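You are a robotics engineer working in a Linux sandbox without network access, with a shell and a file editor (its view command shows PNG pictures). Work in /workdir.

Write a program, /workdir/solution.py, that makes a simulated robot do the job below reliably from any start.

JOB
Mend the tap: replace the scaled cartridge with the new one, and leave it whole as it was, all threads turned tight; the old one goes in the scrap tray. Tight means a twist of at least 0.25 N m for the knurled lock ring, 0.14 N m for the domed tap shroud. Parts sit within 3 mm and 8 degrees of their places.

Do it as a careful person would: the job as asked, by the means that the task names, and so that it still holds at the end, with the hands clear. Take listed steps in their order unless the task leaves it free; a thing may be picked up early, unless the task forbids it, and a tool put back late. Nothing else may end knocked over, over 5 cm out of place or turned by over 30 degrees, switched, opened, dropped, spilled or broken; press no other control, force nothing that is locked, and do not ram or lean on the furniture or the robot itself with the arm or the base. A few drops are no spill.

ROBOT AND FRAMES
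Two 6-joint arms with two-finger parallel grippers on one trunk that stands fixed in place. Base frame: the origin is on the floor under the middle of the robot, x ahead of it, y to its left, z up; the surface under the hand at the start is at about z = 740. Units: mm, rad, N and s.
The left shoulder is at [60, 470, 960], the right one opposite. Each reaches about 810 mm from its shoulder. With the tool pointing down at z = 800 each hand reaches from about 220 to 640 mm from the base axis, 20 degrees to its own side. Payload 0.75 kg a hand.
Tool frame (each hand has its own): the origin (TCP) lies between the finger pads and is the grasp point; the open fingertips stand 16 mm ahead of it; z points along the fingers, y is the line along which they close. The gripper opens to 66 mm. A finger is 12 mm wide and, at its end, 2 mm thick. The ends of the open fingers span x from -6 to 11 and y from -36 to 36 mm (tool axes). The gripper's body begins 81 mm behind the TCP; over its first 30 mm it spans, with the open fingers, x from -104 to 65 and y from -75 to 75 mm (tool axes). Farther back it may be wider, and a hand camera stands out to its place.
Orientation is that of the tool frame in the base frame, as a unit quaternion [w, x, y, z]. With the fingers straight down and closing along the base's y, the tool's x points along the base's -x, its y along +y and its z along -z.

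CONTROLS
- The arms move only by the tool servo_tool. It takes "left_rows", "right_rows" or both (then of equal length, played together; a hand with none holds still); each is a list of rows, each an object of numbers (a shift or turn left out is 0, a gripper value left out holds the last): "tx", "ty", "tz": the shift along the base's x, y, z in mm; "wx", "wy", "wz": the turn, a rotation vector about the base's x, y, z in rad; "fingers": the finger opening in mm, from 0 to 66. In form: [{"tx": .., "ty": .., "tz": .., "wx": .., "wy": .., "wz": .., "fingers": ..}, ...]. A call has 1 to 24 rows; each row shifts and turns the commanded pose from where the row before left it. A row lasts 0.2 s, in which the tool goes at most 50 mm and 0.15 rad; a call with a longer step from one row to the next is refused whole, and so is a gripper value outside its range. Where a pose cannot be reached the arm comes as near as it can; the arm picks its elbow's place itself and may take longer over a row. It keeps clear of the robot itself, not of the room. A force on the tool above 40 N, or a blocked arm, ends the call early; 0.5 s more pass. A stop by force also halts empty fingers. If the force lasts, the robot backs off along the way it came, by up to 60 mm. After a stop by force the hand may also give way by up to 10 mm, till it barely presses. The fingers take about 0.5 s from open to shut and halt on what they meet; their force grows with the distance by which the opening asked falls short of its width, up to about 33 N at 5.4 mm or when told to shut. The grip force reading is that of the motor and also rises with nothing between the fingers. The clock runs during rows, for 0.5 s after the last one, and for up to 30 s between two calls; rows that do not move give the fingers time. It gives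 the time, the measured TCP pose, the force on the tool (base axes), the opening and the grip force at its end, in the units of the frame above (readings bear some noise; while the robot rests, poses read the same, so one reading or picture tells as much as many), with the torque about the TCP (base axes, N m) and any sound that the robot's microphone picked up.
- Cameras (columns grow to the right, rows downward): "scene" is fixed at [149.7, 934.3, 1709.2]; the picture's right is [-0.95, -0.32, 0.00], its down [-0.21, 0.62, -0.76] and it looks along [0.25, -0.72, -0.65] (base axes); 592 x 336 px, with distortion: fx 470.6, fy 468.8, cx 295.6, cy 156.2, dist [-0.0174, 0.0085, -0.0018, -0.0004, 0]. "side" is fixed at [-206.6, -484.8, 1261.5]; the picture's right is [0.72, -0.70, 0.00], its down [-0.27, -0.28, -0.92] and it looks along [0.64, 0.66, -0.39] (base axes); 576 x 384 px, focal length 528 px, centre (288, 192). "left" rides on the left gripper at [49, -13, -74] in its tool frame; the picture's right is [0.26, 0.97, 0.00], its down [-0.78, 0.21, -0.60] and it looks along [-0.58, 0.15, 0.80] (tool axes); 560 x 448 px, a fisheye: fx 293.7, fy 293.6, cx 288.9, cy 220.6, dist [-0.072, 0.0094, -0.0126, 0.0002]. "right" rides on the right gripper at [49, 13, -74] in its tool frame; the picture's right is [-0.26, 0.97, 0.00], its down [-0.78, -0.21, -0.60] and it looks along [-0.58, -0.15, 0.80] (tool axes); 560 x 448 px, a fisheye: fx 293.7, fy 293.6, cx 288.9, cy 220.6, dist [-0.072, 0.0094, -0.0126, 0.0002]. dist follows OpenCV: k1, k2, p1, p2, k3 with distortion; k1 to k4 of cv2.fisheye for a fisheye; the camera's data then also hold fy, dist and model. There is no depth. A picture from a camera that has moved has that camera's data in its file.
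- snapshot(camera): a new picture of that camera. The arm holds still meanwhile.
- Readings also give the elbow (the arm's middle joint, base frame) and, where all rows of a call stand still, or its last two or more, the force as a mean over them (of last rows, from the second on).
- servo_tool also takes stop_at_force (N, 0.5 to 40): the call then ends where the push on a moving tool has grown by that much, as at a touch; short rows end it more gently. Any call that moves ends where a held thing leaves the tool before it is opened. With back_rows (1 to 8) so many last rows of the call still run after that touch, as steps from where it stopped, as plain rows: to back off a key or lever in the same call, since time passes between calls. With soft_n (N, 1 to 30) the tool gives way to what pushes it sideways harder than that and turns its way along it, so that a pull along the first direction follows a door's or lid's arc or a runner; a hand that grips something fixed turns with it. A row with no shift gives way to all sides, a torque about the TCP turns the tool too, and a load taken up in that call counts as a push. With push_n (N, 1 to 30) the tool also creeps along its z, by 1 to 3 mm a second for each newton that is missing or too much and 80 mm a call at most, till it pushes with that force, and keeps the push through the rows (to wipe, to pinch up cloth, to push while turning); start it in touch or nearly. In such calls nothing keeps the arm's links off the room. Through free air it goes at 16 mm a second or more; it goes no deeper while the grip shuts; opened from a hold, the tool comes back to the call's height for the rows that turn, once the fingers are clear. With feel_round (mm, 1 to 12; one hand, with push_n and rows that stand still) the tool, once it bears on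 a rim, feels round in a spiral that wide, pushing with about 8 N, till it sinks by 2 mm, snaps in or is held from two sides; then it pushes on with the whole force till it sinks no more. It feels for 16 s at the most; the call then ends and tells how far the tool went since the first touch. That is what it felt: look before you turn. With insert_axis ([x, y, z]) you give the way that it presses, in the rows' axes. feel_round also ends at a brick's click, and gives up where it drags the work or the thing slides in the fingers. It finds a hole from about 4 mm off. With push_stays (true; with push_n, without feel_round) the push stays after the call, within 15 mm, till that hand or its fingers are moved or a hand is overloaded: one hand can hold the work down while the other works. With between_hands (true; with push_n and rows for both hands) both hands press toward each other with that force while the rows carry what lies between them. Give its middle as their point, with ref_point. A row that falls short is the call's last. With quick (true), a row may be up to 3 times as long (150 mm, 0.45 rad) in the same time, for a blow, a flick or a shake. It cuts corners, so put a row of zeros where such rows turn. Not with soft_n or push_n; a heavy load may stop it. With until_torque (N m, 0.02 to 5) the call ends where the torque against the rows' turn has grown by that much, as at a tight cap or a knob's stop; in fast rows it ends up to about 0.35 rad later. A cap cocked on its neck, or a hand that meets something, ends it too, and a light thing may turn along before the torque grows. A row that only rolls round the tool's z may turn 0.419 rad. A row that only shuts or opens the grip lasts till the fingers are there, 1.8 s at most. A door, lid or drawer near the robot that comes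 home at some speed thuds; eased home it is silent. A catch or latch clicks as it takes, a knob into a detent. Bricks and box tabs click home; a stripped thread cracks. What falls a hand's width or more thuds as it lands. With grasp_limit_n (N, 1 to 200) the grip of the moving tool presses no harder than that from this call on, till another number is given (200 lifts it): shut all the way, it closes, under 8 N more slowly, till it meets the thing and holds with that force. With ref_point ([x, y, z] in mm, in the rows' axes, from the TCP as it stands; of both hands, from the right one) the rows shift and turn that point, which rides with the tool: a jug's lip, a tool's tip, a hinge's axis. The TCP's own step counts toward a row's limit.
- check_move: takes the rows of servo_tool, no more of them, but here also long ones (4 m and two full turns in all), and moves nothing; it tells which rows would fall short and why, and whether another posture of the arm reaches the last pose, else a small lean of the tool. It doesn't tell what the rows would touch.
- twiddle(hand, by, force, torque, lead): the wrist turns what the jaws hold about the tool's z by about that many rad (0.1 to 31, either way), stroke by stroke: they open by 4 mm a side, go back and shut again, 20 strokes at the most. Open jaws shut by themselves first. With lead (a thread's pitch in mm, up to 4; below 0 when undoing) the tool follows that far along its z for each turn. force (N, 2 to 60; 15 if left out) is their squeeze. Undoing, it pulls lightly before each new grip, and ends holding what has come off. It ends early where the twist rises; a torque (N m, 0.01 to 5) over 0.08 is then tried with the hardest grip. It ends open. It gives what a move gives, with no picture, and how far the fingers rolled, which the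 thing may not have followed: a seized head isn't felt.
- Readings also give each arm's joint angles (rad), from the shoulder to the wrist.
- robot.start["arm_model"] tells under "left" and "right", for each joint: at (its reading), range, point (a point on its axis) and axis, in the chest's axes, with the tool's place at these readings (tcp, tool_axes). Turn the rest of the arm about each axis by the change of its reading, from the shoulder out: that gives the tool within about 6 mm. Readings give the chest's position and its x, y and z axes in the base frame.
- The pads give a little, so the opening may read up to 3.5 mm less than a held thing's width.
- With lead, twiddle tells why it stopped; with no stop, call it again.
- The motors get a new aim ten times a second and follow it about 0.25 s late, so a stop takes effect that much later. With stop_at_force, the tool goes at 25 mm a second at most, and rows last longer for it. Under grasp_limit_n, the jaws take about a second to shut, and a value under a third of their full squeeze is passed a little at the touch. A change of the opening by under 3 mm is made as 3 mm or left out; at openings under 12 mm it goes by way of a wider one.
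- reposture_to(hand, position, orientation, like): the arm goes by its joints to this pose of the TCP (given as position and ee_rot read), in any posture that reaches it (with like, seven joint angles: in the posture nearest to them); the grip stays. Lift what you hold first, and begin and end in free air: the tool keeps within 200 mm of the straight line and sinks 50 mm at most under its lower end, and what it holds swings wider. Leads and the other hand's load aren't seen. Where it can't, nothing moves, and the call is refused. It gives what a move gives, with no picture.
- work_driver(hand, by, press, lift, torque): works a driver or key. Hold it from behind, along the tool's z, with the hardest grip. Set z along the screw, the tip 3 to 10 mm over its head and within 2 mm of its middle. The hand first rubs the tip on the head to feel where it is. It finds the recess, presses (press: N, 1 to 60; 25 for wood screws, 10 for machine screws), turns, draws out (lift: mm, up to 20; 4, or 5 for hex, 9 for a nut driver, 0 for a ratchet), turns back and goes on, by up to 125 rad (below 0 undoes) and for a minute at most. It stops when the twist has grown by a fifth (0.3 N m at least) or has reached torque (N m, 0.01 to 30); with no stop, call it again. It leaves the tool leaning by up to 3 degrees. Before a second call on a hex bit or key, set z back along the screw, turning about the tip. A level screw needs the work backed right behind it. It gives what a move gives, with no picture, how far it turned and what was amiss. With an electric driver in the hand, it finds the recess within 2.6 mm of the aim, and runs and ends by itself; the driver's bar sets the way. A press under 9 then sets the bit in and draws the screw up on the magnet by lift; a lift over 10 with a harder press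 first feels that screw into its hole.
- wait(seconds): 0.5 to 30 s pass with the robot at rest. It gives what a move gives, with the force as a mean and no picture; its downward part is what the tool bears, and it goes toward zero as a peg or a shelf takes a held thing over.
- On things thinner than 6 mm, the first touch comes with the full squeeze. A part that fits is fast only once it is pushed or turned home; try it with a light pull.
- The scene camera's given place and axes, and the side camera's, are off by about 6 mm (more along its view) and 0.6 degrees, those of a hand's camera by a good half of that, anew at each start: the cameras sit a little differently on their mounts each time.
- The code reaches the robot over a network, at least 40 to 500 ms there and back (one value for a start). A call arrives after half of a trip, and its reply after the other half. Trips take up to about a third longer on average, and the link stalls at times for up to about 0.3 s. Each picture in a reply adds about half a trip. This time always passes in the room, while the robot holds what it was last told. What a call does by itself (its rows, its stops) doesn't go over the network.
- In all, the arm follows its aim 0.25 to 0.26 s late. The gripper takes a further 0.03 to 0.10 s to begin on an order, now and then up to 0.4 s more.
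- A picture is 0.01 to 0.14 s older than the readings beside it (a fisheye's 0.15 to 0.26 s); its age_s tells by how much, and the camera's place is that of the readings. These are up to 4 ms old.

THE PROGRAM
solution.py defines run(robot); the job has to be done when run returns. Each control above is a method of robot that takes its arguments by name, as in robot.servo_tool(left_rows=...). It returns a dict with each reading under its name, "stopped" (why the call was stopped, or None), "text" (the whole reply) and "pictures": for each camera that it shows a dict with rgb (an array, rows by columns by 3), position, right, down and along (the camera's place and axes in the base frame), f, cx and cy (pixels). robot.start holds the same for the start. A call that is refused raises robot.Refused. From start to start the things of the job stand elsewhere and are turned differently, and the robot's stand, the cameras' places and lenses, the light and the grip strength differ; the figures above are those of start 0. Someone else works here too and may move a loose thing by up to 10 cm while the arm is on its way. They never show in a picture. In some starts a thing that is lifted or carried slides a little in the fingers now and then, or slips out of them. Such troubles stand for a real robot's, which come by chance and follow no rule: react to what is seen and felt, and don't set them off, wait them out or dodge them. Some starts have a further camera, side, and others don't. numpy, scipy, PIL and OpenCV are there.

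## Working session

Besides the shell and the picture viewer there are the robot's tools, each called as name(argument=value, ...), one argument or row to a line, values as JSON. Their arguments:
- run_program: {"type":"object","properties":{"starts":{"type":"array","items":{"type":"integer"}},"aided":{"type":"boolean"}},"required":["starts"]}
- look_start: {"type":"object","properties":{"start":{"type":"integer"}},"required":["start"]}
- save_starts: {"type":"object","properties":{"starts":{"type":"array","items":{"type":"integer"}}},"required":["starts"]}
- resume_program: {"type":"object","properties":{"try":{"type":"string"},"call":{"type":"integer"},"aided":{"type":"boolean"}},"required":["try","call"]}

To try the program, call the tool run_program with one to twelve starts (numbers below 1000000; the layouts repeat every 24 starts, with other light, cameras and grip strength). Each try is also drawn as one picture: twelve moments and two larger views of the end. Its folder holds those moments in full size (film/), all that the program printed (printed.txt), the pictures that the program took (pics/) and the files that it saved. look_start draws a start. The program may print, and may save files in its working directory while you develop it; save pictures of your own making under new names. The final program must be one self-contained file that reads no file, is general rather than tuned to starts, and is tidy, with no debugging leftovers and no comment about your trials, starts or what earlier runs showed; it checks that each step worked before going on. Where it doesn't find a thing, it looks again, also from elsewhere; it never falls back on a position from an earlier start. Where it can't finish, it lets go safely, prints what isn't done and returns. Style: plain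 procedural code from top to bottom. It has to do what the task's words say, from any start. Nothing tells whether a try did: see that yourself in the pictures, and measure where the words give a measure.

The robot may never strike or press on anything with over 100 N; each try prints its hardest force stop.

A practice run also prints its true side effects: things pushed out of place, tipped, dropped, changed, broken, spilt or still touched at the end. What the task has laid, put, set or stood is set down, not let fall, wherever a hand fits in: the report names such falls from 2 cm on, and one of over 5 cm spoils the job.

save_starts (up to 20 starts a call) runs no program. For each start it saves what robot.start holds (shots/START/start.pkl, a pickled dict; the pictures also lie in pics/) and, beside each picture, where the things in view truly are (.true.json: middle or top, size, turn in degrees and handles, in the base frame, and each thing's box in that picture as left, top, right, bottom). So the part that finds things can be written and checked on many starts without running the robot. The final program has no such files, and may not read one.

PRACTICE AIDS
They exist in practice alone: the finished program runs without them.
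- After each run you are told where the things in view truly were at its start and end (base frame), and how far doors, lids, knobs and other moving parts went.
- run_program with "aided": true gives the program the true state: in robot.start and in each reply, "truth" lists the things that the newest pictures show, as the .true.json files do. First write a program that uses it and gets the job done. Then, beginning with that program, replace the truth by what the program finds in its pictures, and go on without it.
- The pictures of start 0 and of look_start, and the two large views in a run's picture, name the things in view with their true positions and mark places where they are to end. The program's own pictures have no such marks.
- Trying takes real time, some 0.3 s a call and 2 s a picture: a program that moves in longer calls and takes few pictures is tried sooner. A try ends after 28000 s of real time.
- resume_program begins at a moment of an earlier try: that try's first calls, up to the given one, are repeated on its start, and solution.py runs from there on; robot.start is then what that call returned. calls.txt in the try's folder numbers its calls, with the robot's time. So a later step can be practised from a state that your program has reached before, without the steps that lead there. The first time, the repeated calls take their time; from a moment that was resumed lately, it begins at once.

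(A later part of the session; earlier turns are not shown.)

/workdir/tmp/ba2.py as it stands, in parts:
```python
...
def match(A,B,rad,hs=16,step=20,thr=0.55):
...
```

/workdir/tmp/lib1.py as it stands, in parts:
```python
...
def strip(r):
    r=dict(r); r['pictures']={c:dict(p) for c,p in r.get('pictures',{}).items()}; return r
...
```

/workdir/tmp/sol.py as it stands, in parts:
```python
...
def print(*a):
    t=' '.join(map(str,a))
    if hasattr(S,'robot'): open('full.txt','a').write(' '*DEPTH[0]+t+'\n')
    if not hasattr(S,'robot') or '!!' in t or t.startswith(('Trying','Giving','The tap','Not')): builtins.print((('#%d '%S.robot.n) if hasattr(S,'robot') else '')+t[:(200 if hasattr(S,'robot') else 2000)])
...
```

View /workdir/runs/028_start58/film.png

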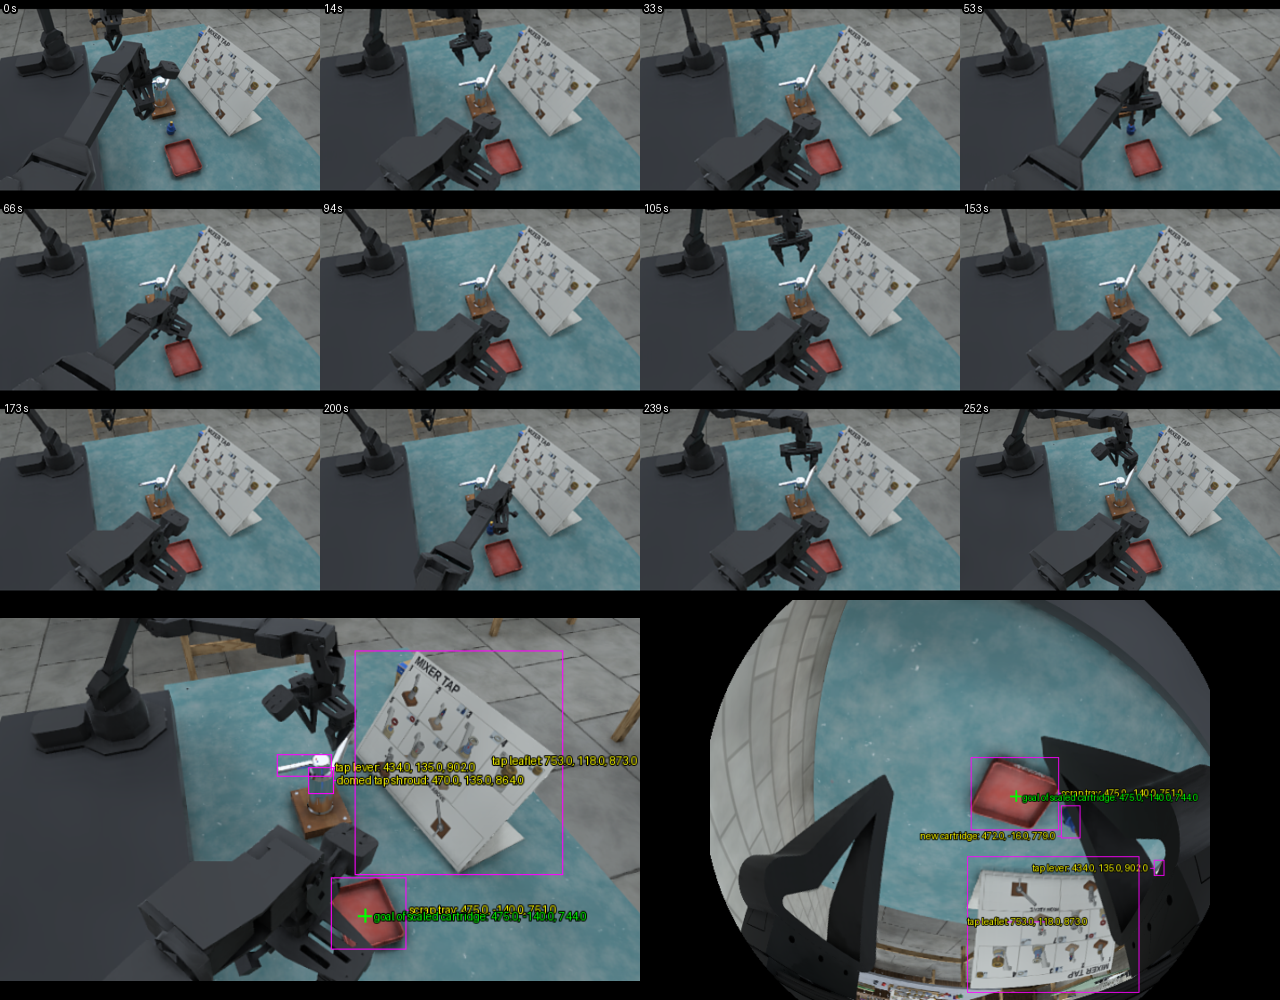

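```bash
cd /workdir && for s in 49 50 54; do cat runs/028_start$s/full.txt; ls -la runs/028_start$s/.link | head -8; ls runs/028_start$s/pics | tail -3; done; free -m; dmesg 2>/dev/null | tail -5; cat /sys/fs/cgroup/memory.events 2>/dev/null; cat /sys/fs/cgroup/memory.peak /sys/fs/cgroup/memory.max 2>/dev/null; df -h /workdir | tail -1
```

```text
search(new cartridge) #41
 found_near(new cartridge, [482.  24. 779.]) #41
total 400
drwxr-xr-x 2 agent agent 4096 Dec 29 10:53 .
drwxr-xr-x 4 agent agent 4096 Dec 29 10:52 ..
-rw-r--r-- 1 agent agent 3826 Jan  1  1970 answer0
-rw-r--r-- 1 agent agent 2486 Jan  1  1970 answer1
-rw-r--r-- 1 agent agent 2651 Jan  1  1970 answer10
-rw-r--r-- 1 agent agent  906 Jan  1  1970 answer11
-rw-r--r-- 1 agent agent 2643 Jan  1  1970 answer12
057_left.png
061_left.json
061_left.png
search(new cartridge) #41
 found_near(new cartridge, [478. -24. 779.]) #41
 found_near(new cartridge, [482 -60]) #64
total 616
drwxr-xr-x 2 agent agent 4096 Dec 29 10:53 .
drwxr-xr-x 4 agent agent 4096 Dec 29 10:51 ..
-rw-r--r-- 1 agent agent 3984 Jan  1  1970 answer0
-rw-r--r-- 1 agent agent 2632 Jan  1  1970 answer1
-rw-r--r-- 1 agent agent 2652 Jan  1  1970 answer10
-rw-r--r-- 1 agent agent  907 Jan  1  1970 answer11
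-rw-r--r-- 1 agent agent 2650 Jan  1  1970 answer12
089_right.png
093_right.json
093_right.png
search(new cartridge) #41
 found_near(new cartridge, [358. 100. 779.]) #41
total 424
drwxr-xr-x 2 agent agent 4096 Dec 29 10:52 .
drwxr-xr-x 4 agent agent 4096 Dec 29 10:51 ..
-rw-r--r-- 1 agent agent 3993 Jan  1  1970 answer0
-rw-r--r-- 1 agent agent 2633 Jan  1  1970 answer1
-rw-r--r-- 1 agent agent 2655 Jan  1  1970 answer10
-rw-r--r-- 1 agent agent  908 Jan  1  1970 answer11
-rw-r--r-- 1 agent agent 2655 Jan  1  1970 answer12
061_left.png
065_left.json
065_left.png
               total        used        free      shared  buff/cache   available
Mem:            3984         346        3302          13         567        3638
Swap:              0           0           0
/dev/vda        252G  5.9G   76G   8% /
```

```bash
cd /workdir && for s in 52 56 57 59 60; do echo == $s; grep -B8 -A14 "Trying" runs/028_start$s/full.txt | cut -c1-190; done
```

```text
== 52
CK s8 426
put_on(thrust washer) #426
 take_off(thrust washer) #426
 pick_up(thrust washer, left lean 0.00 cost 0.0) #426
  fit locate thrust washer v34 OK e 0.73 c 0.82 mid [347.5 401.6 743. ] tilt 0.0 moved [ 0.  0. -0.] | true d [0.  0.3 0. ] tilt 0
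 fit see_load thrust washer v35 OK e 0.55 c 0.50 mid [473.  142.8 918.7] tilt 0.6 moved [ 0.4  1.1 -0.1] | true d [ 0.4 -0.5  0.3] tilt 0
 fit see_load thrust washer v36 OK e 0.51 c 0.46 mid [473.  142.4 892.5] tilt 0.7 moved [-0.2 -0.  -0. ] | true d [ 0.4 -0.1  0.5] tilt 1
 sink(thrust washer, [477. 142. 878.], R) #451
Trying again: the thrust washer has slipped.
free_hand(left) #454
search(thrust washer) #458
 fit found_on_tap thrust washer v39 OK e 0.51 c 0.64 mid [472.1 143.2 881.7] tilt 30.8 moved [-2.3 -0.4 17.9] | true d [0.3 0.1 0.3] tilt 32
put_on(thrust washer) #468
 take_off(thrust washer) #468
  ferry(thrust washer, [[340. 400. 740.] [350.   0. 740.]]) #468
   pick_up(thrust washer, left lean 0.20 cost 0.8) #468
    fit locate thrust washer v40 OK e 0.61 c 0.69 mid [471.6 143.7 882.1] tilt 30.5 moved [-0.5  0.5  0.3] | true d [ 0.8 -0.4 -0.1] tilt 32
   set_down(left, [340. 400. 740.]) #482
    fit see_load thrust washer v41 OK e 0.66 c 0.73 mid [339.2 400.3 776.8] tilt 0.8 moved [-0.1 -0.4 -0.1] | true d [0.3 0.6 0.2] tilt 1
    fit locate thrust washer v42 OK e 0.83 c 0.95 mid [338.8 400.1 743. ] tilt 0.0 moved [-1.9  1.3  0. ] | true d [-0.3  0.7 -0. ] tilt 0
 pick_up(thrust washer, left lean 0.00 cost 0.0) #494
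  fit locate thrust washer v43 OK e 0.71 c 0.82 mid [338.7 400.2 743. ] tilt 0.0 moved [-0.1  0.   0. ] | true d [-0.2  0.7 -0. ] tilt 0
 fit see_load thrust washer v44 OK e 0.52 c 0.46 mid [473.2 143.1 918.5] tilt 0.8 moved [-0.5  1.  -0.1] | true d [ 0.2 -0.8  0.5] tilt 0
== 56
 found_near(new cartridge, [358. 120. 779.]) #41
  fit found_near new cartridge v2 OK e 0.30 c 0.63 mid [358.2 120.1 781.8] tilt 0.8 moved [0.2 0.1 2.8] | true d [ 0.3 -0.3 -2.8] tilt 0 dyaw 7
CK s0 52
take_off(lever) #52
 draw_off(lever) #59
     ~#60 heard: pop
 set_down(left, [450. 560. 740.]) #62
     ~#64 stopped in row 12 (left hand): the held thing left the tool; the commanded pose is now the measured one
Trying again: the part slipped out of the fingers.
free_hand(left) #64
search(lever) #68
 found_near(lever, [426 356]) #90
  fit found_near lever v11 OK e 0.58 c 0.93 mid [425.4 353.6 751.9] tilt 178.2 moved [ -30.2  -30.8 -145.8] | true d [35.8  1.8  0.1] tilt 180
take_off(lever) #100
CK s1 100
take_off(shroud) #100
 unscrew(shroud) #100
 draw_off(shroud) #142
 set_down(left, [360. 280. 740.]) #145
  fit see_load shroud v12 OK e 0.46 c 0.26 mid [359.8 282.5 782.8] tilt 0.6 moved [ 0.2  0.4 -0.7] | true d [ 0.  -0.3  0.2] tilt 1
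  fit locate shroud v13 OK e 0.63 c 0.48 mid [360.6 279.5 763.6] tilt 0.0 moved [ 0.7 -0.7  0. ] | true d [ 0.2 -0.4  0.4] tilt 0
CK s2 158
take_off(hot limit ring) #158
--
 sink(thrust washer, [464. 126. 878.], R) #439
  -> True z-seat -0.7
 fit found_on_tap thrust washer v43 OK e 0.40 c 0.42 mid [461.7 125.7 863.8] tilt 0.1 moved [ 0.5 -0.8 -1.2] | true d [ 0.5 -0.2  1.2] tilt 0
CK s9 456
put_on(lock ring) #456
 take_off(lock ring) #456
 pick_up(lock ring, left lean 0.00 cost 0.0) #456
  fit locate lock ring v44 NO e 0.04 c 0.00 mid [392.2 460.9 753.9] tilt 0.0 moved [-8.5  9.7  0. ] | true d [29.1 78.3  0.1] tilt 0
Trying again: the lock ring is not where it was.
free_hand(left) #461
search(lock ring) #465
 found_near(lock ring, [401. 451. 754.]) #465
  fit found_near lock ring v47 NO e 0.10 c 0.00 mid [399.6 475.6 766.9] tilt 112.7 moved [-1.1 24.4 13. ] | true d [ 21.7  63.6 -12.9] tilt 0
 found_near(lock ring, [422 536]) #497
  fit found_near lock ring v56 OK e 0.74 c 0.97 mid [421.4 538.7 754.4] tilt 0.3 moved [20.7 87.6  0.5] | true d [-0.1  0.4 -0.4] tilt 0
put_on(lock ring) #507
 take_off(lock ring) #507
 pick_up(lock ring, left lean 0.00 cost 0.0) #507
  fit locate lock ring v57 OK e 0.70 c 0.98 mid [421.3 538.8 753.9] tilt 0.0 moved [-0.1  0.1  0. ] | true d [0.  0.4 0.1] tilt 0
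 fit see_load lock ring v58 OK e 0.57 c 0.96 mid [461.5 127.5 929.4] tilt 1.4 moved [0.  0.9 0. ] | true d [ 0.7 -0.1  0.6] tilt 0
 fit see_load lock ring v59 OK e 0.52 c 0.95 mid [462.2 126.3 889.1] tilt 0.9 moved [0.8 0.  0.4] | true d [-0.  -0.8 -0.1] tilt 2
 sink(lock ring, [460. 126. 864.], R) #540
  -> True z-seat 4.3
== 57
   fit locate scaled cartridge v19 OK e 0.40 c 0.95 mid [ 489.  -121.4  783. ] tilt 0.0 moved [0.1 2.4 0. ] | true d [ 0.1 -0.8 -0. ] tilt 0 dyaw -0
CK s7 317
put_on(new cartridge) #317
 take_off(new cartridge) #317
 found_near(new cartridge, [405. -12. 740.], 9) #317
  fit found_near new cartridge v24 OK e 0.48 c 0.88 mid [404.6 -12.5 779.1] tilt 0.1 moved [-0.1 -0.   0.1] | true d [ 0.3 -0.1 -0.1] tilt 0 dyaw -2
 pick_up(new cartridge, left lean 0.00 cost 1.3) #327
  fit locate new cartridge v25 OK e 0.51 c 0.91 mid [404.8 -12.8 779. ] tilt 0.0 moved [ 0.2 -0.3 -0. ] | true d [0.1 0.2 0. ] tilt 0 dyaw -1
Trying again: the fingers did not close on the new cartridge.
free_hand(left) #353
search(new cartridge) #357
 found_near(new cartridge, [405. -13. 779.]) #357
  fit found_near new cartridge v28 OK e 0.48 c 0.88 mid [401.4  -7.2 779.2] tilt 0.2 moved [-3.5  5.6  0.2] | true d [-0.6 -0.4 -0.2] tilt 0 dyaw 0
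put_on(new cartridge) #369
 take_off(new cartridge) #369
 found_near(new cartridge, [401.  -7. 740.], 9) #369
  fit found_near new cartridge v31 OK e 0.47 c 0.88 mid [401.3  -7.3 779.4] tilt 0.2 moved [-0.  -0.   0.4] | true d [-0.5 -0.4 -0.4] tilt 0 dyaw -2
 pick_up(new cartridge, left lean 0.00 cost 1.2) #379
  fit locate new cartridge v32 OK e 0.50 c 0.94 mid [401.5  -7.5 779. ] tilt 0.0 moved [ 0.1 -0.2 -0. ] | true d [-0.7 -0.2  0. ] tilt 0 dyaw -1
 fit see_load new cartridge v33 OK e 0.46 c 0.52 mid [476.3 145.5 907.2] tilt 0.3 moved [-0.3 -2.4 -0.2] | true d [-0.3 -0.3 -0.2] tilt 1 dyaw -0
 fit see_load new cartridge v34 OK e 0.50 c 0.65 mid [476.1 148.2 898.5] tilt 0.5 moved [-0.1 -0.5 -0.3] | true d [-0.2 -0.   0.5] tilt 1 dyaw 1
 sink(new cartridge, [477. 148. 877.], R) #416
  -> True z-seat -0.4
 press_home(new cartridge, 30) #423
 fit found_on_tap new cartridge v37 OK e 0.43 c 0.83 mid [476.8 147.6 864.6] tilt 0.1 moved [ 0.3 -0.6 -0.4] | true d [ 0.2 -0.4  0.4] tilt 0 dyaw -0
CK s8 450
put_on(thrust washer) #450
 take_off(thrust washer) #450
 pick_up(thrust washer, left lean 0.00 cost 0.0) #450
  fit locate thrust washer v38 OK e 0.74 c 0.85 mid [338.8 401.  743. ] tilt 0.0 moved [-0.1 -0.   0. ] | true d [0.3 0.4 0. ] tilt 0
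    ~#462 stopped in row 6 (left hand): the held thing left the tool; the commanded pose is now the measured one
Trying again: the part slipped out of the fingers.
free_hand(left) #462
search(thrust washer) #466
 found_near(thrust washer, [342 412]) #488
  fit found_near thrust washer v47 OK e 0.82 c 0.93 mid [344.  412.7 743.4] tilt 0.6 moved [  3.5   8.8 -94.2] | true d [-0.1 -0.3 -0.4] tilt 0
put_on(thrust washer) #498
 take_off(thrust washer) #498
 pick_up(thrust washer, left lean 0.00 cost 0.0) #498
  fit locate thrust washer v48 OK e 0.75 c 0.83 mid [344.  412.8 743. ] tilt 0.0 moved [ 0.   0.1 -0. ] | true d [-0.2 -0.4  0. ] tilt 0
 fit see_load thrust washer v49 OK e 0.50 c 0.46 mid [475.7 148.3 916.9] tilt 1.2 moved [-0.7 -0.3 -0.1] | true d [-0.2 -0.1  1.1] tilt 0
 fit see_load thrust washer v50 OK e 0.46 c 0.37 mid [476.5 148.6 891.4] tilt 0.8 moved [-0.3  0.1  0.1] | true d [-0.1 -0.4  0.6] tilt 1
 sink(thrust washer, [480. 148. 878.], R) #525
  -> True z-seat -3.5
 fit found_on_tap thrust washer v53 OK e 0.41 c 0.38 mid [476.8 147.9 864.7] tilt 0.1 moved [ 0.3 -0.3 -0.3] | true d [0.7 0.3 0.3] tilt 0
CK s9 542
put_on(lock ring) #542
 take_off(lock ring) #542
 pick_up(lock ring, left lean 0.00 cost 0.0) #542
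  fit locate lock ring v54 NO e 0.04 c 0.00 mid [446.9 385.3 753.9] tilt 0.0 moved [-3.7  5.5  0. ] | true d [88.6  1.2  0.1] tilt 0
Trying again: the lock ring is not where it was.
free_hand(left) #547
search(lock ring) #551
 found_near(lock ring, [451. 380. 754.]) #551
  fit found_near lock ring v57 NO e 0.07 c 0.00 mid [473.3 377.6 766.7] tilt 113.0 moved [22.8 -2.1 12.9] | true d [ 62.1   8.8 -12.7] tilt 0
 found_near(lock ring, [534 384]) #583
  fit found_near lock ring v66 OK e 0.77 c 0.97 mid [535.2 386.  754.2] tilt 0.2 moved [84.7  6.2  0.4] | true d [ 0.2  0.5 -0.2] tilt 0
put_on(lock ring) #593
 take_off(lock ring) #593
 pick_up(lock ring, left lean 0.00 cost 0.2) #593
  fit locate lock ring v67 OK e 0.74 c 0.97 mid [535.1 386.1 753.8] tilt 0.0 moved [-0.1  0.1 -0. ] | true d [0.4 0.3 0.2] tilt 0
 fit see_load lock ring v68 OK e 0.59 c 0.94 mid [477.2 147.3 927.8] tilt 0.8 moved [0.6 0.2 0.4] | true d [ 0.3 -0.1  0.2] tilt 1
 fit see_load lock ring v69 OK e 0.53 c 0.90 mid [476.5 148.2 887.7] tilt 0.5 moved [-0.1  0.3  0.1] | true d [-0.1 -0.   0.3] tilt 1
 sink(lock ring, [476. 148. 865.], R) #620
  -> True z-seat 3.9
== 59
  -> True z-seat 2.2
 press_home(new cartridge, 30) #405
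 fit found_on_tap new cartridge v32 OK e 0.39 c 0.82 mid [481.7 143.1 870.6] tilt 0.5 moved [ 0.7 -0.7  5.6] | true d [-0.2 -0.3 -3.6] tilt 3 dyaw 1
 take_off(new cartridge) #435
  draw_off(new cartridge) #449
  set_down(left, [550. 400. 740.]) #453
   fit see_load new cartridge v33 OK e 0.42 c 0.43 mid [549.  398.8 798. ] tilt 2.8 moved [ 1.6 -0.4 -2.7] | true d [-0.2 -0.  -1. ] tilt 3 dyaw -0
   fit locate new cartridge v34 OK e 0.50 c 0.90 mid [551.6 399.3 779. ] tilt 0.0 moved [-0.5 -0.1  0. ] | true d [ 0.2  0.5 -0. ] tilt 0 dyaw -0
Trying again: the new cartridge did not sit right.
free_hand(left) #467
search(new cartridge) #471
 found_near(new cartridge, [552. 399. 779.]) #471
  fit found_near new cartridge v37 OK e 0.48 c 0.88 mid [551.9 399.1 778.9] tilt 0.2 moved [ 0.2 -0.2 -0.1] | true d [0.  0.8 0.1] tilt 0 dyaw 0
put_on(new cartridge) #481
 take_off(new cartridge) #481
 found_near(new cartridge, [552. 399. 740.], 9) #481
  fit found_near new cartridge v40 OK e 0.48 c 0.88 mid [551.8 399.1 779. ] tilt 0.2 moved [-0.  0. -0.] | true d [0.  0.7 0. ] tilt 0 dyaw 1
 pick_up(new cartridge, left lean 0.00 cost 0.1) #491
  fit locate new cartridge v41 OK e 0.49 c 0.92 mid [551.5 399.4 779. ] tilt 0.0 moved [-0.3  0.3  0. ] | true d [ 0.4  0.5 -0. ] tilt 0 dyaw 1
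 fit see_load new cartridge v42 OK e 0.48 c 0.57 mid [480.4 145.9 905.8] tilt 0.2 moved [-0.6  0.8 -0. ] | true d [ 0.1 -0.1  0.2] tilt 0 dyaw 0
 fit see_load new cartridge v43 OK e 0.47 c 0.57 mid [481.  144.7 900.8] tilt 0.5 moved [-0.2  0.1 -0.1] | true d [ 0.5  0.1 -0.8] tilt 1 dyaw -0
 sink(new cartridge, [484. 143. 882.], R) #537
  -> False z-seat 4.4
== 60
  -> True z-seat -2.5
 fit found_on_tap hot limit ring v48 OK e 0.46 c 0.53 mid [464.1 132.6 876.8] tilt 0.1 moved [-0.  -0.5  0.3] | true d [ 0.   0.5 -0.8] tilt 0
CK s11 620
put_on(shroud) #620
 take_off(shroud) #620
 pick_up(shroud, left lean 0.00 cost 0.0) #620
  fit locate shroud v49 OK e 0.68 c 0.53 mid [383.8 298.9 763.6] tilt 0.0 moved [ 0. -0.  0.] | true d [ 0.  -0.4  0.4] tilt 0
    ~#641 stopped in row 5 (left hand): the held thing left the tool; the commanded pose is now the measured one
Trying again: the part slipped out of the fingers.
free_hand(left) #641
search(shroud) #645
 found_near(shroud, [382 296]) #667
  fit found_near shroud v58 OK e 0.66 c 0.59 mid [381.2 295.8 763.6] tilt 0.1 moved [ -5.2  -1.7 -81. ] | true d [ 0.6 -0.3  0.4] tilt 0
put_on(shroud) #677
 take_off(shroud) #677
 pick_up(shroud, left lean 0.00 cost 0.0) #677
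  fit locate shroud v59 NO e 0.05 c 0.00 mid [371.3 285.1 763.6] tilt 0.0 moved [ -9.9 -10.7  -0. ] | true d [80.5 -3.9  0.4] tilt 0
Trying again: the shroud is not where it was.
free_hand(left) #682
search(shroud) #686
 found_near(shroud, [381. 296. 764.]) #686
  fit found_near shroud v62 NO e 0.10 c 0.02 mid [406.2 283.3 768.2] tilt 111.3 moved [ 24.9 -12.5   4.6] | true d [45.6 -2.1 -4.2] tilt 0
 found_near(shroud, [450 284]) #718
  fit found_near shroud v71 OK e 0.66 c 0.58 mid [451.4 281.3 763.5] tilt 0.0 moved [ 70.2 -14.5  -0.1] | true d [ 0.4 -0.1  0.5] tilt 0
put_on(shroud) #728
 take_off(shroud) #728
 pick_up(shroud, left lean 0.00 cost 0.7) #728
  fit locate shroud v72 OK e 0.67 c 0.52 mid [451.4 281.  763.6] tilt 0.0 moved [-0.  -0.2  0. ] | true d [0.4 0.2 0.4] tilt 0
 fit see_load shroud v73 OK e 0.46 c 0.29 mid [463.9 133.7 937. ] tilt 0.4 moved [0.1 0.8 0.1] | true d [ 0.2 -0.6 -0. ] tilt 0
 fit see_load shroud v74 OK e 0.46 c 0.23 mid [464.4 133.2 899.4] tilt 0.5 moved [-0.1 -0.2  0. ] | true d [-0.3 -0.   0.6] tilt 0
 sink(shroud, [464. 133. 866.], R) #759
  -> True z-seat 2.5
```

```bash
cd /workdir && grep -A60 "CK s12" runs/028_start56/full.txt | cut -c1-190; echo; grep -A40 "CK s7" runs/028_start59/full.txt | cut -c1-190
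```

```text
CK s12 767
put_on(lever) #767
 take_off(lever) #767
 ferry(lever, [[450. 560. 740.] [300.  20. 740.]]) #767
  pick_up(lever, left lean 0.80 cost 1.6) #767
   fit locate lever v75 OK e 0.48 c 0.67 mid [425.3 353.6 751.9] tilt 178.7 moved [-0.1 -0.   0. ] | true d [35.9  1.9  0.1] tilt 180
  set_down(left, [450. 560. 740.]) #779
   fit see_load lever v76 OK e 0.49 c 0.50 mid [451.5 559.8 785.8] tilt 90.8 moved [ 0.5 -0.1 -0.6] | true d [23.3  5.5 27.2] tilt 92
   search(lever) #795
    found_near(lever, [450. 559. 762.]) #795
     fit found_near lever v79 OK e 0.46 c 0.75 mid [430.7 560.  760.3] tilt 90.2 moved [-19.2   0.9  -1.2] | true d [-34.9   9.6  -5.3] tilt 90
 ferry(lever, [[450. 560. 740.] [300.  20. 740.]]) #806
  pick_up(lever, left lean 0.00 cost 0.1) #806
   fit locate lever v80 OK e 0.52 c 0.81 mid [430.2 560.  760.6] tilt 91.0 moved [-0.5 -0.   0.2] | true d [-34.4   9.6  -5.6] tilt 90
  set_down(left, [450. 560. 740.]) #817
   fit see_load lever v81 OK e 0.42 c 0.43 mid [450.5 560.1 787. ] tilt 36.8 moved [ 0.3 -0.9 -1.5] | true d [-28.4  24.1  -4. ] tilt 37
   search(lever) #827
    found_near(lever, [450. 560. 762.]) #827
     fit found_near lever v84 OK e 0.53 c 0.88 mid [460.7 575.1 752.4] tilt 1.9 moved [10.8 15.3 -9.3] | true d [ 0.   0.1 -0.4] tilt 0 dyaw -0
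 pick_up(lever, left lean 0.00 cost 0.1) #838
  fit locate lever v85 OK e 0.57 c 0.79 mid [460.6 575.  752.5] tilt 0.0 moved [-0.1 -0.1  0. ] | true d [ 0.1  0.2 -0.5] tilt 0 dyaw -0
 fit see_load lever v86 OK e 0.45 c 0.68 mid [461.9 126.3 928.8] tilt 1.6 moved [0.6 0.3 0.2] | true d [ 0.3 -0.9  0.2] tilt 1 dyaw -1
 fit see_load lever v87 OK e 0.45 c 0.69 mid [460.9 126.8 921.9] tilt 0.3 moved [-0.   0.1 -0.1] | true d [ 0.3 -0.3  1.1] tilt 1 dyaw -0
 sink(lever, [463. 126. 909.], R) #861
  -> True z-seat 0.7
 press_home(lever, 42) #867
     ~#875 heard: snap
 fit found_on_tap lever v90 OK e 0.43 c 0.93 mid [461.1 126.  901.9] tilt 0.3 moved [-0.1 -0.4  0.4] | true d [0.1 0.4 0.1] tilt 0 dyaw -0
The tap is mended.
free_hand(left) #887
cpu 246 calls 893 views 91

CK s7 316
put_on(new cartridge) #316
 take_off(new cartridge) #316
 found_near(new cartridge, [337. 113. 740.], 9) #316
  fit found_near new cartridge v24 OK e 0.47 c 0.89 mid [337.2 113.2 779.1] tilt 0.2 moved [0.1 0.2 0.1] | true d [-0.4  0.1 -0.1] tilt 0 dyaw 1
 pick_up(new cartridge, left lean 0.00 cost 0.2) #328
  fit locate new cartridge v25 OK e 0.51 c 0.94 mid [337.2 113.1 779. ] tilt 0.0 moved [ 0.  -0.1  0. ] | true d [-0.4  0.2 -0. ] tilt 0 dyaw 1
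 fit see_load new cartridge v26 OK e 0.44 c 0.61 mid [480.8 143.4 905.7] tilt 0.3 moved [ 0.5 -0.9  0.2] | true d [-0.3 -0.6  0.3] tilt 0 dyaw -2
 fit see_load new cartridge v27 OK e 0.45 c 0.61 mid [479.8 143.6 898.8] tilt 0.1 moved [ 0.2 -0.1  0.2] | true d [-0.3  0.1  0.2] tilt 0 dyaw -0
 sink(new cartridge, [481. 143. 879.], R) #366
  -> False z-seat 27.4
 draw_off(new cartridge) #367
 fit see_load new cartridge v28 OK e 0.43 c 0.61 mid [481.3 143.5 908.8] tilt 0.4 moved [-0.2  0.4 -0.1] | true d [-0.8 -0.7  0.2] tilt 1 dyaw -1
 fit see_load new cartridge v29 OK e 0.44 c 0.60 mid [479.9 144.2 899.5] tilt 0.4 moved [-0.  -0.4  0. ] | true d [-0.4 -0.5 -0.5] tilt 0 dyaw 0
 sink(new cartridge, [482. 143. 879.], R) #394
  -> True z-seat 2.2
 press_home(new cartridge, 30) #405
 fit found_on_tap new cartridge v32 OK e 0.39 c 0.82 mid [481.7 143.1 870.6] tilt 0.5 moved [ 0.7 -0.7  5.6] | true d [-0.2 -0.3 -3.6] tilt 3 dyaw 1
 take_off(new cartridge) #435
  draw_off(new cartridge) #449
  set_down(left, [550. 400. 740.]) #453
   fit see_load new cartridge v33 OK e 0.42 c 0.43 mid [549.  398.8 798. ] tilt 2.8 moved [ 1.6 -0.4 -2.7] | true d [-0.2 -0.  -1. ] tilt 3 dyaw -0
   fit locate new cartridge v34 OK e 0.50 c 0.90 mid [551.6 399.3 779. ] tilt 0.0 moved [-0.5 -0.1  0. ] | true d [ 0.2  0.5 -0. ] tilt 0 dyaw -0
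Trying again: the new cartridge did not sit right.
free_hand(left) #467
search(new cartridge) #471
 found_near(new cartridge, [552. 399. 779.]) #471
  fit found_near new cartridge v37 OK e 0.48 c 0.88 mid [551.9 399.1 778.9] tilt 0.2 moved [ 0.2 -0.2 -0.1] | true d [0.  0.8 0.1] tilt 0 dyaw 0
put_on(new cartridge) #481
 take_off(new cartridge) #481
 found_near(new cartridge, [552. 399. 740.], 9) #481
  fit found_near new cartridge v40 OK e 0.48 c 0.88 mid [551.8 399.1 779. ] tilt 0.2 moved [-0.  0. -0.] | true d [0.  0.7 0. ] tilt 0 dyaw 1
 pick_up(new cartridge, left lean 0.00 cost 0.1) #491
  fit locate new cartridge v41 OK e 0.49 c 0.92 mid [551.5 399.4 779. ] tilt 0.0 moved [-0.3  0.3  0. ] | true d [ 0.4  0.5 -0. ] tilt 0 dyaw 1
 fit see_load new cartridge v42 OK e 0.48 c 0.57 mid [480.4 145.9 905.8] tilt 0.2 moved [-0.6  0.8 -0. ] | true d [ 0.1 -0.1  0.2] tilt 0 dyaw 0
 fit see_load new cartridge v43 OK e 0.47 c 0.57 mid [481.  144.7 900.8] tilt 0.5 moved [-0.2  0.1 -0.1] | true d [ 0.5  0.1 -0.8] tilt 1 dyaw -0
 sink(new cartridge, [484. 143. 882.], R) #537
  -> False z-seat 4.4
 draw_off(new cartridge) #545
 fit see_load new cartridge v44 OK e 0.51 c 0.68 mid [478.9 142.8 910.9] tilt 2.3 moved [-1.7 -0.2  2.1] | true d [-0.4 -0.   0.1] tilt 3 dyaw -0
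 fit see_load new cartridge v45 OK e 0.51 c 0.68 mid [481.2 143.7 900.3] tilt 0.2 moved [0.2 0.1 0.3] | true d [0.3 0.1 0.7] tilt 1 dyaw 1
```

```bash
cd /workdir && cat tmp/pl.py; python3 tmp/pl.py 028_start52 446 456 | cut -c1-230; echo; python3 tmp/pl.py 028_start57 327 356 | cut -c1-230
```

```text
import pickle,sys,numpy as np
L=pickle.load(open('/workdir/runs/%s/log.pkl'%sys.argv[1],'rb')); a,b=int(sys.argv[2]),int(sys.argv[3]); h=sys.argv[4] if len(sys.argv)>4 else 'left'
for n,name,k,r in L:
    if a<=n<=b:
        rows=k.get(h+'_rows',[]); tot=np.sum([[w.get(x,0) for x in('tx','ty','tz','wx','wy','wz')] for w in rows],0).round(2) if rows else ''
        ex=' | '.join(l for l in r['text'].split('\n') if not l.startswith(('time','left_','right_','chest','left joints','right joints','truth')))[:260]
        print(n,name,len(rows),tot,{x:y for x,y in k.items() if 'rows' not in x},r.get('time'),r.get(h+'_position'),'F',r.get(h+'_ft_force'),'M',r.get(h+'_moment'),r.get(h+'_grip_width'),r.get(h+'_gripper_force'),ex)
446 servo_tool 2 [-3.45 -4.41  1.14 -0.   -0.   -0.  ] {} 905.0 [472.7, 137.2, 906.2] F [3.9, -2.4, 2.4] M [0.13, 0.05, 0.05] 37.8 12.8 
447 servo_tool 2 [ 1.62 -3.77  6.88 -0.01 -0.01 -0.  ] {} 906.3 [472.6, 133.9, 909.1] F [-1.4, 2.1, -0.2] M [0.02, 0.16, -0.11] 37.8 12.7 
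448 servo_tool 2 [-0.18  1.52  0.25  0.    0.    0.  ] {} 907.7 [473.4, 133.6, 909.0] F [3.5, -1.8, 0.7] M [-0.09, -0.05, -0.07] 37.8 13.0 
449 servo_tool 2 [-0.94  1.58  0.11  0.01  0.01  0.  ] {} 909.0 [472.1, 134.9, 908.7] F [-0.3, 0.1, -1.2] M [-0.13, -0.07, -0.07] 37.8 12.7 
450 servo_tool 1 [0 0 0 0 0 0] {} 910.1 [472.0, 134.9, 908.7] F [-0.6, 1.2, -0.2] M [-0.12, -0.04, -0.04] 37.8 12.8 
451 snapshot 0  {'camera': 'left'} None None F None M None None None taken
452 servo_tool 9 [ 4.600e-01  4.750e+00 -2.592e+01  1.000e-02  3.000e-02  0.000e+00] {} 913.8 [471.1, 135.3, 897.0] F [-2.9, 1.4, 7.5] M [0.1, 0.03, -0.07] 37.4 15.6 
453 servo_tool 8 [  0.09  -0.12 -14.99   0.    -0.     0.  ] {} 916.3 [472.5, 134.8, 887.9] F [-0.2, -1.2, 12.7] M [0.17, 0.11, -0.04] 37.0 13.5 
454 servo_tool 7 [ 0.54 -7.13 -0.69 -0.01 -0.02 -0.  ] {} 918.7 [473.6, 135.6, 879.9] F [-2.7, 4.5, 10.6] M [-0.01, 0.17, -0.1] 33.3 13.4 
455 servo_tool 3 [ 1.110e+00  4.290e+00  1.299e+01 -0.000e+00 -1.000e-02  0.000e+00] {} 920.1 [473.6, 135.9, 880.0] F [12.0, -8.2, 2.1] M [-0.04, 0.13, -0.05] 33.1 12.8 
456 servo_tool 3 [-0.    0.31  0.08 -0.   -0.    0.  ] {} 921.7 [473.5, 135.9, 880.0] F [10.9, -7.9, 1.9] M [-0.01, 0.08, 0.01] 33.1 13.3 

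327 snapshot 0  {'camera': 'right'} None None F None M None None None taken
328 servo_tool 0  {} 691.8 [329.9, 385.4, 1046.6] F [1.3, 0.6, 0.5] M [-0.03, 0.06, -0.03] 44.6 0.0 
329 servo_tool 0  {} 695.9 [329.9, 385.4, 1046.7] F [0.0, -0.2, 0.1] M [0.01, 0.0, -0.07] 44.6 0.1 
330 servo_tool 20 [ 6.1030e+01 -4.1604e+02 -1.8237e+02 -4.0000e-02 -1.5000e-01 -2.3100e+00] {} 700.9 [392.1, -23.8, 859.0] F [-10.9, 16.3, -0.3] M [-0.06, -0.01, 0.05] 44.6 0.1 
331 servo_tool 2 [0 0 0 0 0 0] {} 702.2 [392.2, -24.1, 859.3] F [-12.0, 16.1, -0.1] M [-0.1, -0.06, 0.09] 44.6 0.0 
332 servo_tool 1 [0 0 0 0 0 0] {} 703.3 [392.2, -24.2, 859.3] F [-10.1, 15.5, 0.0] M [-0.09, -0.03, 0.08] 44.6 0.1 
333 snapshot 0  {'camera': 'left'} None None F None M None None None taken
334 servo_tool 2 [ 3.810e+00  5.480e+00 -1.521e+01  1.000e-02  2.000e-02 -1.000e-02] {} 706.0 [393.7, -22.5, 848.1] F [-3.6, 4.2, 2.9] M [0.0, -0.1, 0.09] 44.6 0.2 
335 servo_tool 2 [-1.02 -2.65  3.31 -0.01  0.   -0.  ] {} 707.3 [392.3, -23.4, 842.3] F [7.7, -10.8, 1.5] M [0.08, 0.01, 0.07] 44.6 0.1 
336 servo_tool 2 [ 0.1  -1.7   8.43 -0.01 -0.    0.01] {} 708.6 [391.8, -24.8, 853.4] F [-7.5, 9.6, -0.3] M [-0.02, -0.13, -0.08] 44.6 0.1 
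337 servo_tool 2 [-1.48  2.57 -6.25  0.01  0.   -0.01] {} 709.9 [390.1, -21.3, 838.9] F [11.0, -15.6, -1.0] M [0.02, 0.11, 0.04] 44.6 0.0 
338 servo_tool 2 [ 0.93 -2.54  9.18 -0.01 -0.01 -0.  ] {} 711.3 [390.5, -23.1, 849.0] F [-6.0, 8.5, -3.5] M [-0.04, -0.13, 0.05] 44.6 0.0 
339 servo_tool 2 [ 1.1  -0.61 -0.08 -0.   -0.    0.01] {} 712.6 [393.1, -25.2, 852.0] F [4.5, -6.7, 0.3] M [0.03, 0.13, -0.02] 44.6 0.1 
340 servo_tool 9 [-4.200e+00  1.400e-01 -5.761e+01  3.000e-02  1.000e-02  0.000e+00] {} 715.3 [392.5, -22.4, 802.2] F [2.4, -3.0, 2.1] M [0.09, -0.01, -0.04] 44.6 0.1 
341 servo_tool 2 [ 0.02 -2.36  1.13 -0.01 -0.01  0.  ] {} 716.6 [390.7, -24.7, 800.7] F [3.6, -4.4, 0.4] M [0.07, 0.08, -0.1] 44.6 0.0 
342 servo_tool 2 [ 5.43  2.69  1.04 -0.   -0.    0.  ] {} 718.0 [390.9, -24.6, 799.4] F [6.5, -9.2, 0.7] M [0.05, 0.11, 0.09] 44.6 0.0 
343 servo_tool 2 [ 2.1  -2.95  5.92 -0.01 -0.01  0.01] {} 719.3 [394.4, -27.0, 806.1] F [-0.6, 0.4, 1.0] M [0.14, -0.04, -0.1] 44.6 0.1 
344 servo_tool 2 [-1.05  2.57 -4.18  0.    0.01 -0.01] {} 720.6 [392.5, -25.8, 801.8] F [-0.8, -0.1, 0.8] M [-0.09, -0.08, 0.11] 44.6 0.1 
345 servo_tool 2 [-0.62  1.48 -0.82  0.    0.01 -0.  ] {} 721.9 [390.6, -22.9, 798.6] F [-9.9, 12.4, -0.1] M [-0.04, -0.08, 0.07] 44.6 0.0 
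346 servo_tool 2 [ 2.41 -4.3   5.87 -0.02 -0.01 -0.  ] {} 723.1 [393.3, -25.3, 802.4] F [-8.9, 11.7, -0.4] M [0.08, 0.07, 0.05] 44.6 0.1 
347 servo_tool 2 [-3.21  2.49 -5.49  0.01  0.01  0.01] {} 724.5 [393.1, -25.8, 802.4] F [3.9, -5.3, 1.5] M [0.1, 0.05, -0.13] 44.6 0.2 
348 servo_tool 2 [-1.17  1.11 -2.04  0.01  0.   -0.01] {} 726.0 [391.2, -23.9, 798.5] F [6.2, -7.4, 0.0] M [0.08, 0.04, 0.04] 44.6 0.0 
349 servo_tool 2 [ 1.81 -2.3   4.45 -0.01 -0.01  0.01] {} 727.4 [391.6, -24.2, 801.8] F [-6.6, 9.8, 0.2] M [-0.07, -0.02, -0.07] 44.6 0.1 
350 servo_tool 2 [-1.74  2.54 -5.71  0.01  0.01  0.  ] {} 728.7 [389.7, -21.2, 790.5] F [11.5, -15.2, -3.1] M [0.03, 0.11, -0.09] 44.6 0.0 
351 servo_tool 2 [0 0 0 0 0 0] {'grasp_limit_n': 200} 730.2 [389.1, -20.3, 790.6] F [0.8, -1.3, 0.4] M [-0.08, -0.07, -0.05] 33.5 30.9 
352 servo_tool 3 [-2.25  2.33 -3.97  0.01  0.01 -0.  ] {} 731.7 [388.6, -19.6, 790.6] F [12.4, -17.4, -0.9] M [-0.02, 0.04, -0.05] 33.5 30.8 
353 servo_tool 2 [0 0 0 0 0 0] {} 733.2 [388.7, -18.9, 790.4] F [8.2, -9.9, -1.3] M [-0.11, 0.02, -0.04] 44.5 0.0 
354 servo_tool 3 [-0.4   1.4  -0.27  0.    0.   -0.  ] {} 734.7 [387.2, -17.5, 787.7] F [9.3, -14.5, -1.8] M [0.08, 0.09, -0.01] 44.5 0.2 
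355 servo_tool 3 [-1.46  1.34 -2.8   0.01  0.    0.  ] {} 736.3 [386.5, -16.1, 785.9] F [1.2, -2.9, -1.4] M [-0.1, -0.05, 0.0] 44.5 0.0 
356 servo_tool 2 [0 0 0 0 0 0] {} 737.7 [386.5, -16.2, 786.0] F [6.7, -7.7, -1.9] M [0.06, 0.09, -0.01] 65.5 0.1 
```

```bash
cd /workdir && cat > tmp/sk.py <<'EOF'
import sys,glob,re,collections
C=collections.defaultdict(list)
for f in sorted(sum([glob.glob('/workdir/runs/%s_*/full.txt'%r) for r in sys.argv[1:]],[])):
    L=open(f).read().split('\n')
    for i,l in enumerate(L):
        m=re.match(r'\s*sink\((.*?),.*#(\d+)',l)
        if m:
            n=[x for x in L[i+1:i+4] if '->' in x or 'Trying' in x]
            res=n[0].strip() if n else '?'
            C[m[1]].append((f.split('/')[-2][:3]+':'+f.split('/')[-2][9:],m[2],res))
for k,v in C.items():
    print(k,len(v),'ok',sum('True' in x[2] for x in v))
    for x in v:
        if 'True' not in x[2]: print('    ',x)
EOF
python3 tmp/sk.py 027 028; python3 tmp/pl.py 028_start59 360 368 | cut -c1-200;  python3 tmp/pl.py 028_start59 390 425 | cut -c1-200
```

```text
new cartridge 16 ok 13
     ('027:14', '367', '-> False z-seat 5.0')
     ('028:59', '366', '-> False z-seat 27.4')
     ('028:59', '537', '-> False z-seat 4.4')
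thrust washer 15 ok 12
     ('027:22', '431', '-> False z-seat 20.7')
     ('028:52', '451', 'Trying again: the thrust washer has slipped.')
     ('028:59', '621', '-> False z-seat 20.5')
lock ring 12 ok 12
hot limit ring 12 ok 12
shroud 13 ok 12
     ('027:22', '655', '-> False z-seat 22.1')
lever 12 ok 12
360 servo_tool 2 [ 0.11 -0.85  0.1  -0.   -0.   -0.  ] {} 730.8 [469.3, 137.8, 915.8] F [-4.3, 3.3, -1.4] M [0.15, 0.08, 0.09] 22.4 32.6 
361 servo_tool 2 [ 0.83  0.24  0.11  0.   -0.    0.01] {} 732.2 [469.4, 137.6, 915.9] F [-3.8, 3.2, -0.3] M [0.06, 0.09, -0.02] 22.4 32.6 
362 servo_tool 2 [ 0.86  0.28  0.1   0.   -0.    0.  ] {} 733.4 [472.5, 137.3, 915.8] F [1.8, -1.2, 0.8] M [-0.01, 0.13, -0.05] 22.4 32.6 
363 servo_tool 2 [-1.58  0.54  0.09  0.    0.01  0.  ] {} 734.7 [469.7, 139.4, 915.9] F [-6.7, 5.3, -3.8] M [-0.08, -0.08, -0.05] 22.4 32.9 
364 servo_tool 2 [ 0.68 -1.33  0.14 -0.01 -0.   -0.01] {} 736.0 [471.6, 137.7, 916.0] F [1.6, -1.3, -0.2] M [0.06, 0.09, 0.08] 22.4 32.8 
365 servo_tool 2 [-1.03 -0.    0.11  0.    0.   -0.  ] {} 737.3 [469.6, 137.5, 916.1] F [-1.1, 1.4, -1.9] M [0.05, 0.03, 0.08] 22.4 32.7 
366 servo_tool 2 [ 1.11 -0.13  0.06 -0.   -0.01  0.01] {} 738.5 [470.1, 137.1, 917.5] F [-8.3, 8.3, -2.0] M [-0.08, -0.04, -0.04] 22.4 32.8 
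367 servo_tool 9 [ 7.300e-01  3.340e+00 -2.474e+01  1.000e-02  2.000e-02 -0.000e+00] {} 741.2 [471.7, 137.9, 909.0] F [-9.6, 7.4, 9.8] M [0.13, -0.14, 0.09] 22.4 32.8 
368 servo_tool 7 [-4.100e-01 -6.930e+00  4.056e+01 -3.000e-02 -3.000e-02 -1.000e-02] {} 743.5 [471.6, 135.4, 921.9] F [-1.0, 2.2, -5.6] M [-0.14, -0.06, -0.12] 22.4 33.0 
390 servo_tool 2 [ 0.85 -0.09  0.09 -0.   -0.    0.03] {} 775.8 [470.4, 137.9, 916.0] F [-2.3, 1.4, -0.9] M [0.02, 0.1, -0.1] 22.4 32.8 
391 servo_tool 2 [ 0.52  0.19 -0.01  0.   -0.    0.  ] {} 777.2 [470.5, 137.9, 916.1] F [-1.3, -0.1, -0.9] M [0.02, 0.07, -0.11] 22.4 33.0 
392 servo_tool 2 [ 0.51  0.19  0.02  0.   -0.    0.  ] {} 778.6 [472.0, 138.6, 916.3] F [4.2, -3.5, 0.2] M [0.0, 0.17, -0.08] 22.4 32.3 
393 servo_tool 2 [-0.94 -0.09  0.14 -0.    0.   -0.01] {} 779.9 [471.4, 139.3, 916.2] F [-3.0, 2.6, -2.1] M [-0.08, -0.09, -0.03] 22.4 32.4 
394 servo_tool 2 [ 0.15 -1.39  0.13 -0.01 -0.   -0.  ] {} 781.3 [470.9, 138.0, 916.4] F [-4.0, 1.6, -1.6] M [0.13, 0.08, 0.07] 22.4 32.6 
395 servo_tool 8 [-3.070e+00 -7.300e-01 -2.509e+01  2.000e-02  1.000e-02  1.000e-02] {} 783.8 [470.8, 138.1, 898.7] F [2.1, -1.5, 3.3] M [0.1, 0.06, -0.05] 22.4 33.2 
396 servo_tool 9 [  0.08  -0.06 -22.95   0.    -0.     0.  ] {} 786.7 [472.0, 137.3, 891.0] F [3.4, -0.5, 16.0] M [0.27, 0.22, -0.08] 22.4 32.7 
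397 servo_tool 8 [ 3.34  4.06 -5.95 -0.    0.    0.01] {} 789.2 [472.2, 137.3, 890.5] F [-2.2, 2.4, 21.7] M [0.34, 0.27, -0.22] 22.4 33.1 
398 servo_tool 10 [ 0.03 -0.01 -5.98 -0.   -0.   -0.01] {} 792.2 [472.8, 137.3, 889.6] F [-12.8, 10.3, 22.3] M [0.2, 0.05, 0.03] 22.4 33.0 
399 servo_tool 9 [-3.55 -4.62  0.15  0.    0.    0.07] {} 794.9 [473.2, 136.9, 889.0] F [-17.2, 14.6, 22.4] M [0.15, -0.26, -0.43] 22.4 32.8 
400 servo_tool 9 [ 0.47  0.8  -0.15 -0.   -0.01 -0.15] {} 797.7 [473.0, 136.8, 888.1] F [-11.2, 8.0, 21.2] M [0.18, -0.17, 0.73] 22.4 33.0 
401 servo_tool 10 [-0.2  -0.27 -6.02  0.    0.    0.08] {} 800.6 [472.7, 136.9, 885.3] F [-3.7, 5.1, 27.2] M [0.41, 0.43, -0.12] 22.4 33.4 
402 servo_tool 11 [ 3.35  4.06 -5.95 -0.    0.    0.01] {} 803.7 [472.9, 137.1, 883.7] F [-16.0, 11.4, 26.8] M [0.18, 0.0, -0.01] 22.4 33.2 
403 servo_tool 3 [ 2.430e+00 -4.790e+00  3.945e+01 -4.000e-02 -5.000e-02 -1.000e-02] {} 805.1 [472.5, 137.5, 883.7] F [4.9, -4.7, 1.6] M [0.19, 0.17, 0.03] 22.4 33.0 
404 servo_tool 2 [0 0 0 0 0 0] {} 806.6 [473.2, 136.8, 883.0] F [9.3, -6.3, 1.1] M [0.04, 0.14, 0.01] 44.4 0.1 
405 servo_tool 6 [ 1.80e-01  4.12e+00  6.71e+01 -2.00e-02 -2.00e-02  0.00e+00] {} 808.7 [471.0, 139.4, 939.5] F [-0.4, 0.0, -6.5] M [-0.09, -0.09, 0.0] 44.4 0.0 
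406 servo_tool 7 [ 2.36  0.43 -1.51  0.05  0.1   0.59] {} 811.0 [473.7, 138.8, 952.0] F [-13.7, 10.1, -3.9] M [-0.08, -0.05, -0.05] 44.4 0.0 
407 servo_tool 2 [0 0 0 0 0 0] {'grasp_limit_n': 15} 814.3 [474.1, 138.7, 952.4] F [-11.4, 8.7, -2.1] M [0.04, 0.01, -0.11] 0.0 25.9 
408 servo_tool 2 [-3.33e+00  1.17e+00 -1.48e+01  1.00e-02  1.00e-02 -1.00e-02] {} 815.5 [473.4, 139.5, 938.7] F [5.5, -4.9, 2.4] M [0.12, 0.07, 0.07] 0.0 25.9 
409 servo_tool 2 [-0.47 -0.77 -0.88 -0.   -0.    0.  ] {} 816.9 [473.0, 139.8, 937.1] F [-0.5, -0.4, 1.7] M [0.02, 0.03, 0.05] 0.0 25.6 
410 servo_tool 2 [ 0.61 -1.25  1.8  -0.01 -0.01  0.  ] {} 818.1 [472.2, 138.6, 936.7] F [-5.0, 3.8, -0.9] M [-0.01, -0.14, 0.04] 0.0 25.3 
411 servo_tool 2 [ 2.65 -1.27  4.91 -0.01 -0.01  0.01] {} 819.4 [473.7, 137.8, 938.0] F [-7.6, 4.9, -3.7] M [-0.05, -0.08, 0.05] 0.0 25.7 
412 servo_tool 2 [-0.88  1.44 -0.05  0.01  0.   -0.  ] {} 820.7 [474.4, 138.9, 938.1] F [1.2, 0.0, -2.3] M [-0.1, -0.03, -0.13] 0.0 26.2 
413 servo_tool 2 [-3.21  1.68 -4.2   0.01  0.01 -0.01] {} 822.0 [473.0, 140.2, 937.1] F [8.5, -6.4, 2.4] M [0.09, 0.08, 0.12] 0.0 25.4 
414 servo_tool 2 [ 0.77 -1.36  1.03 -0.01 -0.    0.  ] {} 823.2 [472.5, 140.5, 936.9] F [-5.9, 5.9, -1.6] M [-0.07, -0.09, 0.07] 0.0 25.4 
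415 servo_tool 2 [ 0.99 -1.5   0.68 -0.01 -0.01  0.  ] {} 824.5 [474.1, 137.5, 936.9] F [6.0, -4.7, 2.3] M [0.1, 0.04, 0.01] 0.0 26.0 
416 servo_tool 2 [-0.32  1.16  0.36  0.01  0.    0.01] {} 825.8 [473.7, 137.9, 936.8] F [5.5, -4.9, 0.7] M [-0.09, -0.04, 0.05] 0.0 25.4 
417 servo_tool 2 [-0.07  0.89  0.22  0.    0.    0.  ] {} 827.1 [473.4, 140.0, 936.8] F [2.9, -1.6, -0.4] M [-0.12, -0.05, -0.01] 0.0 25.4 
418 servo_tool 8 [-3.100e+00 -2.280e+00 -2.429e+01  1.000e-02  2.000e-02 -0.000e+00] {} 829.6 [472.9, 139.8, 925.4] F [2.0, -0.2, 7.5] M [0.13, 0.17, -0.03] 0.0 26.3 
419 servo_tool 7 [ 0.62  0.73 -5.99 -0.   -0.   -0.01] {} 831.9 [473.1, 139.6, 925.3] F [5.9, -3.1, 14.0] M [0.16, 0.23, 0.05] 0.0 25.6 
420 servo_tool 8 [ 3.06  3.79 -5.99  0.   -0.    0.01] {} 834.4 [473.2, 139.4, 925.1] F [-1.0, -0.8, 17.6] M [0.34, 0.27, 0.1] 0.0 25.6 
421 servo_tool 10 [ 0.02 -0.02 -5.99  0.   -0.    0.  ] {} 837.3 [473.3, 139.2, 924.9] F [0.0, -0.1, 20.7] M [0.36, 0.3, 0.06] 0.0 25.9 
422 servo_tool 12 [-0.53 -0.71 -6.    0.    0.    0.01] {} 840.5 [473.2, 138.8, 924.8] F [-10.2, 8.8, 22.0] M [0.39, 0.23, -0.12] 0.0 25.9 
423 servo_tool 14 [-2.73 -3.42 -6.02  0.   -0.   -0.01] {} 844.2 [473.1, 138.7, 924.6] F [-10.1, 8.2, 28.0] M [0.35, 0.35, -0.08] 0.0 25.8 
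424 servo_tool 3 [ 2.900e+00  6.200e-01  4.261e+01 -4.000e-02 -5.000e-02 -0.000e+00] {} 845.7 [471.3, 140.2, 924.8] F [-1.0, 1.3, -2.5] M [-0.1, -0.03, 0.08] 0.0 25.6 
425 servo_tool 5 [ 0.79 -0.29 22.76  0.03  0.04 -0.  ] {} 847.6 [472.0, 140.0, 954.2] F [-13.7, 9.1, -3.3] M [-0.06, -0.11, -0.04] 0.0 25.9 
```

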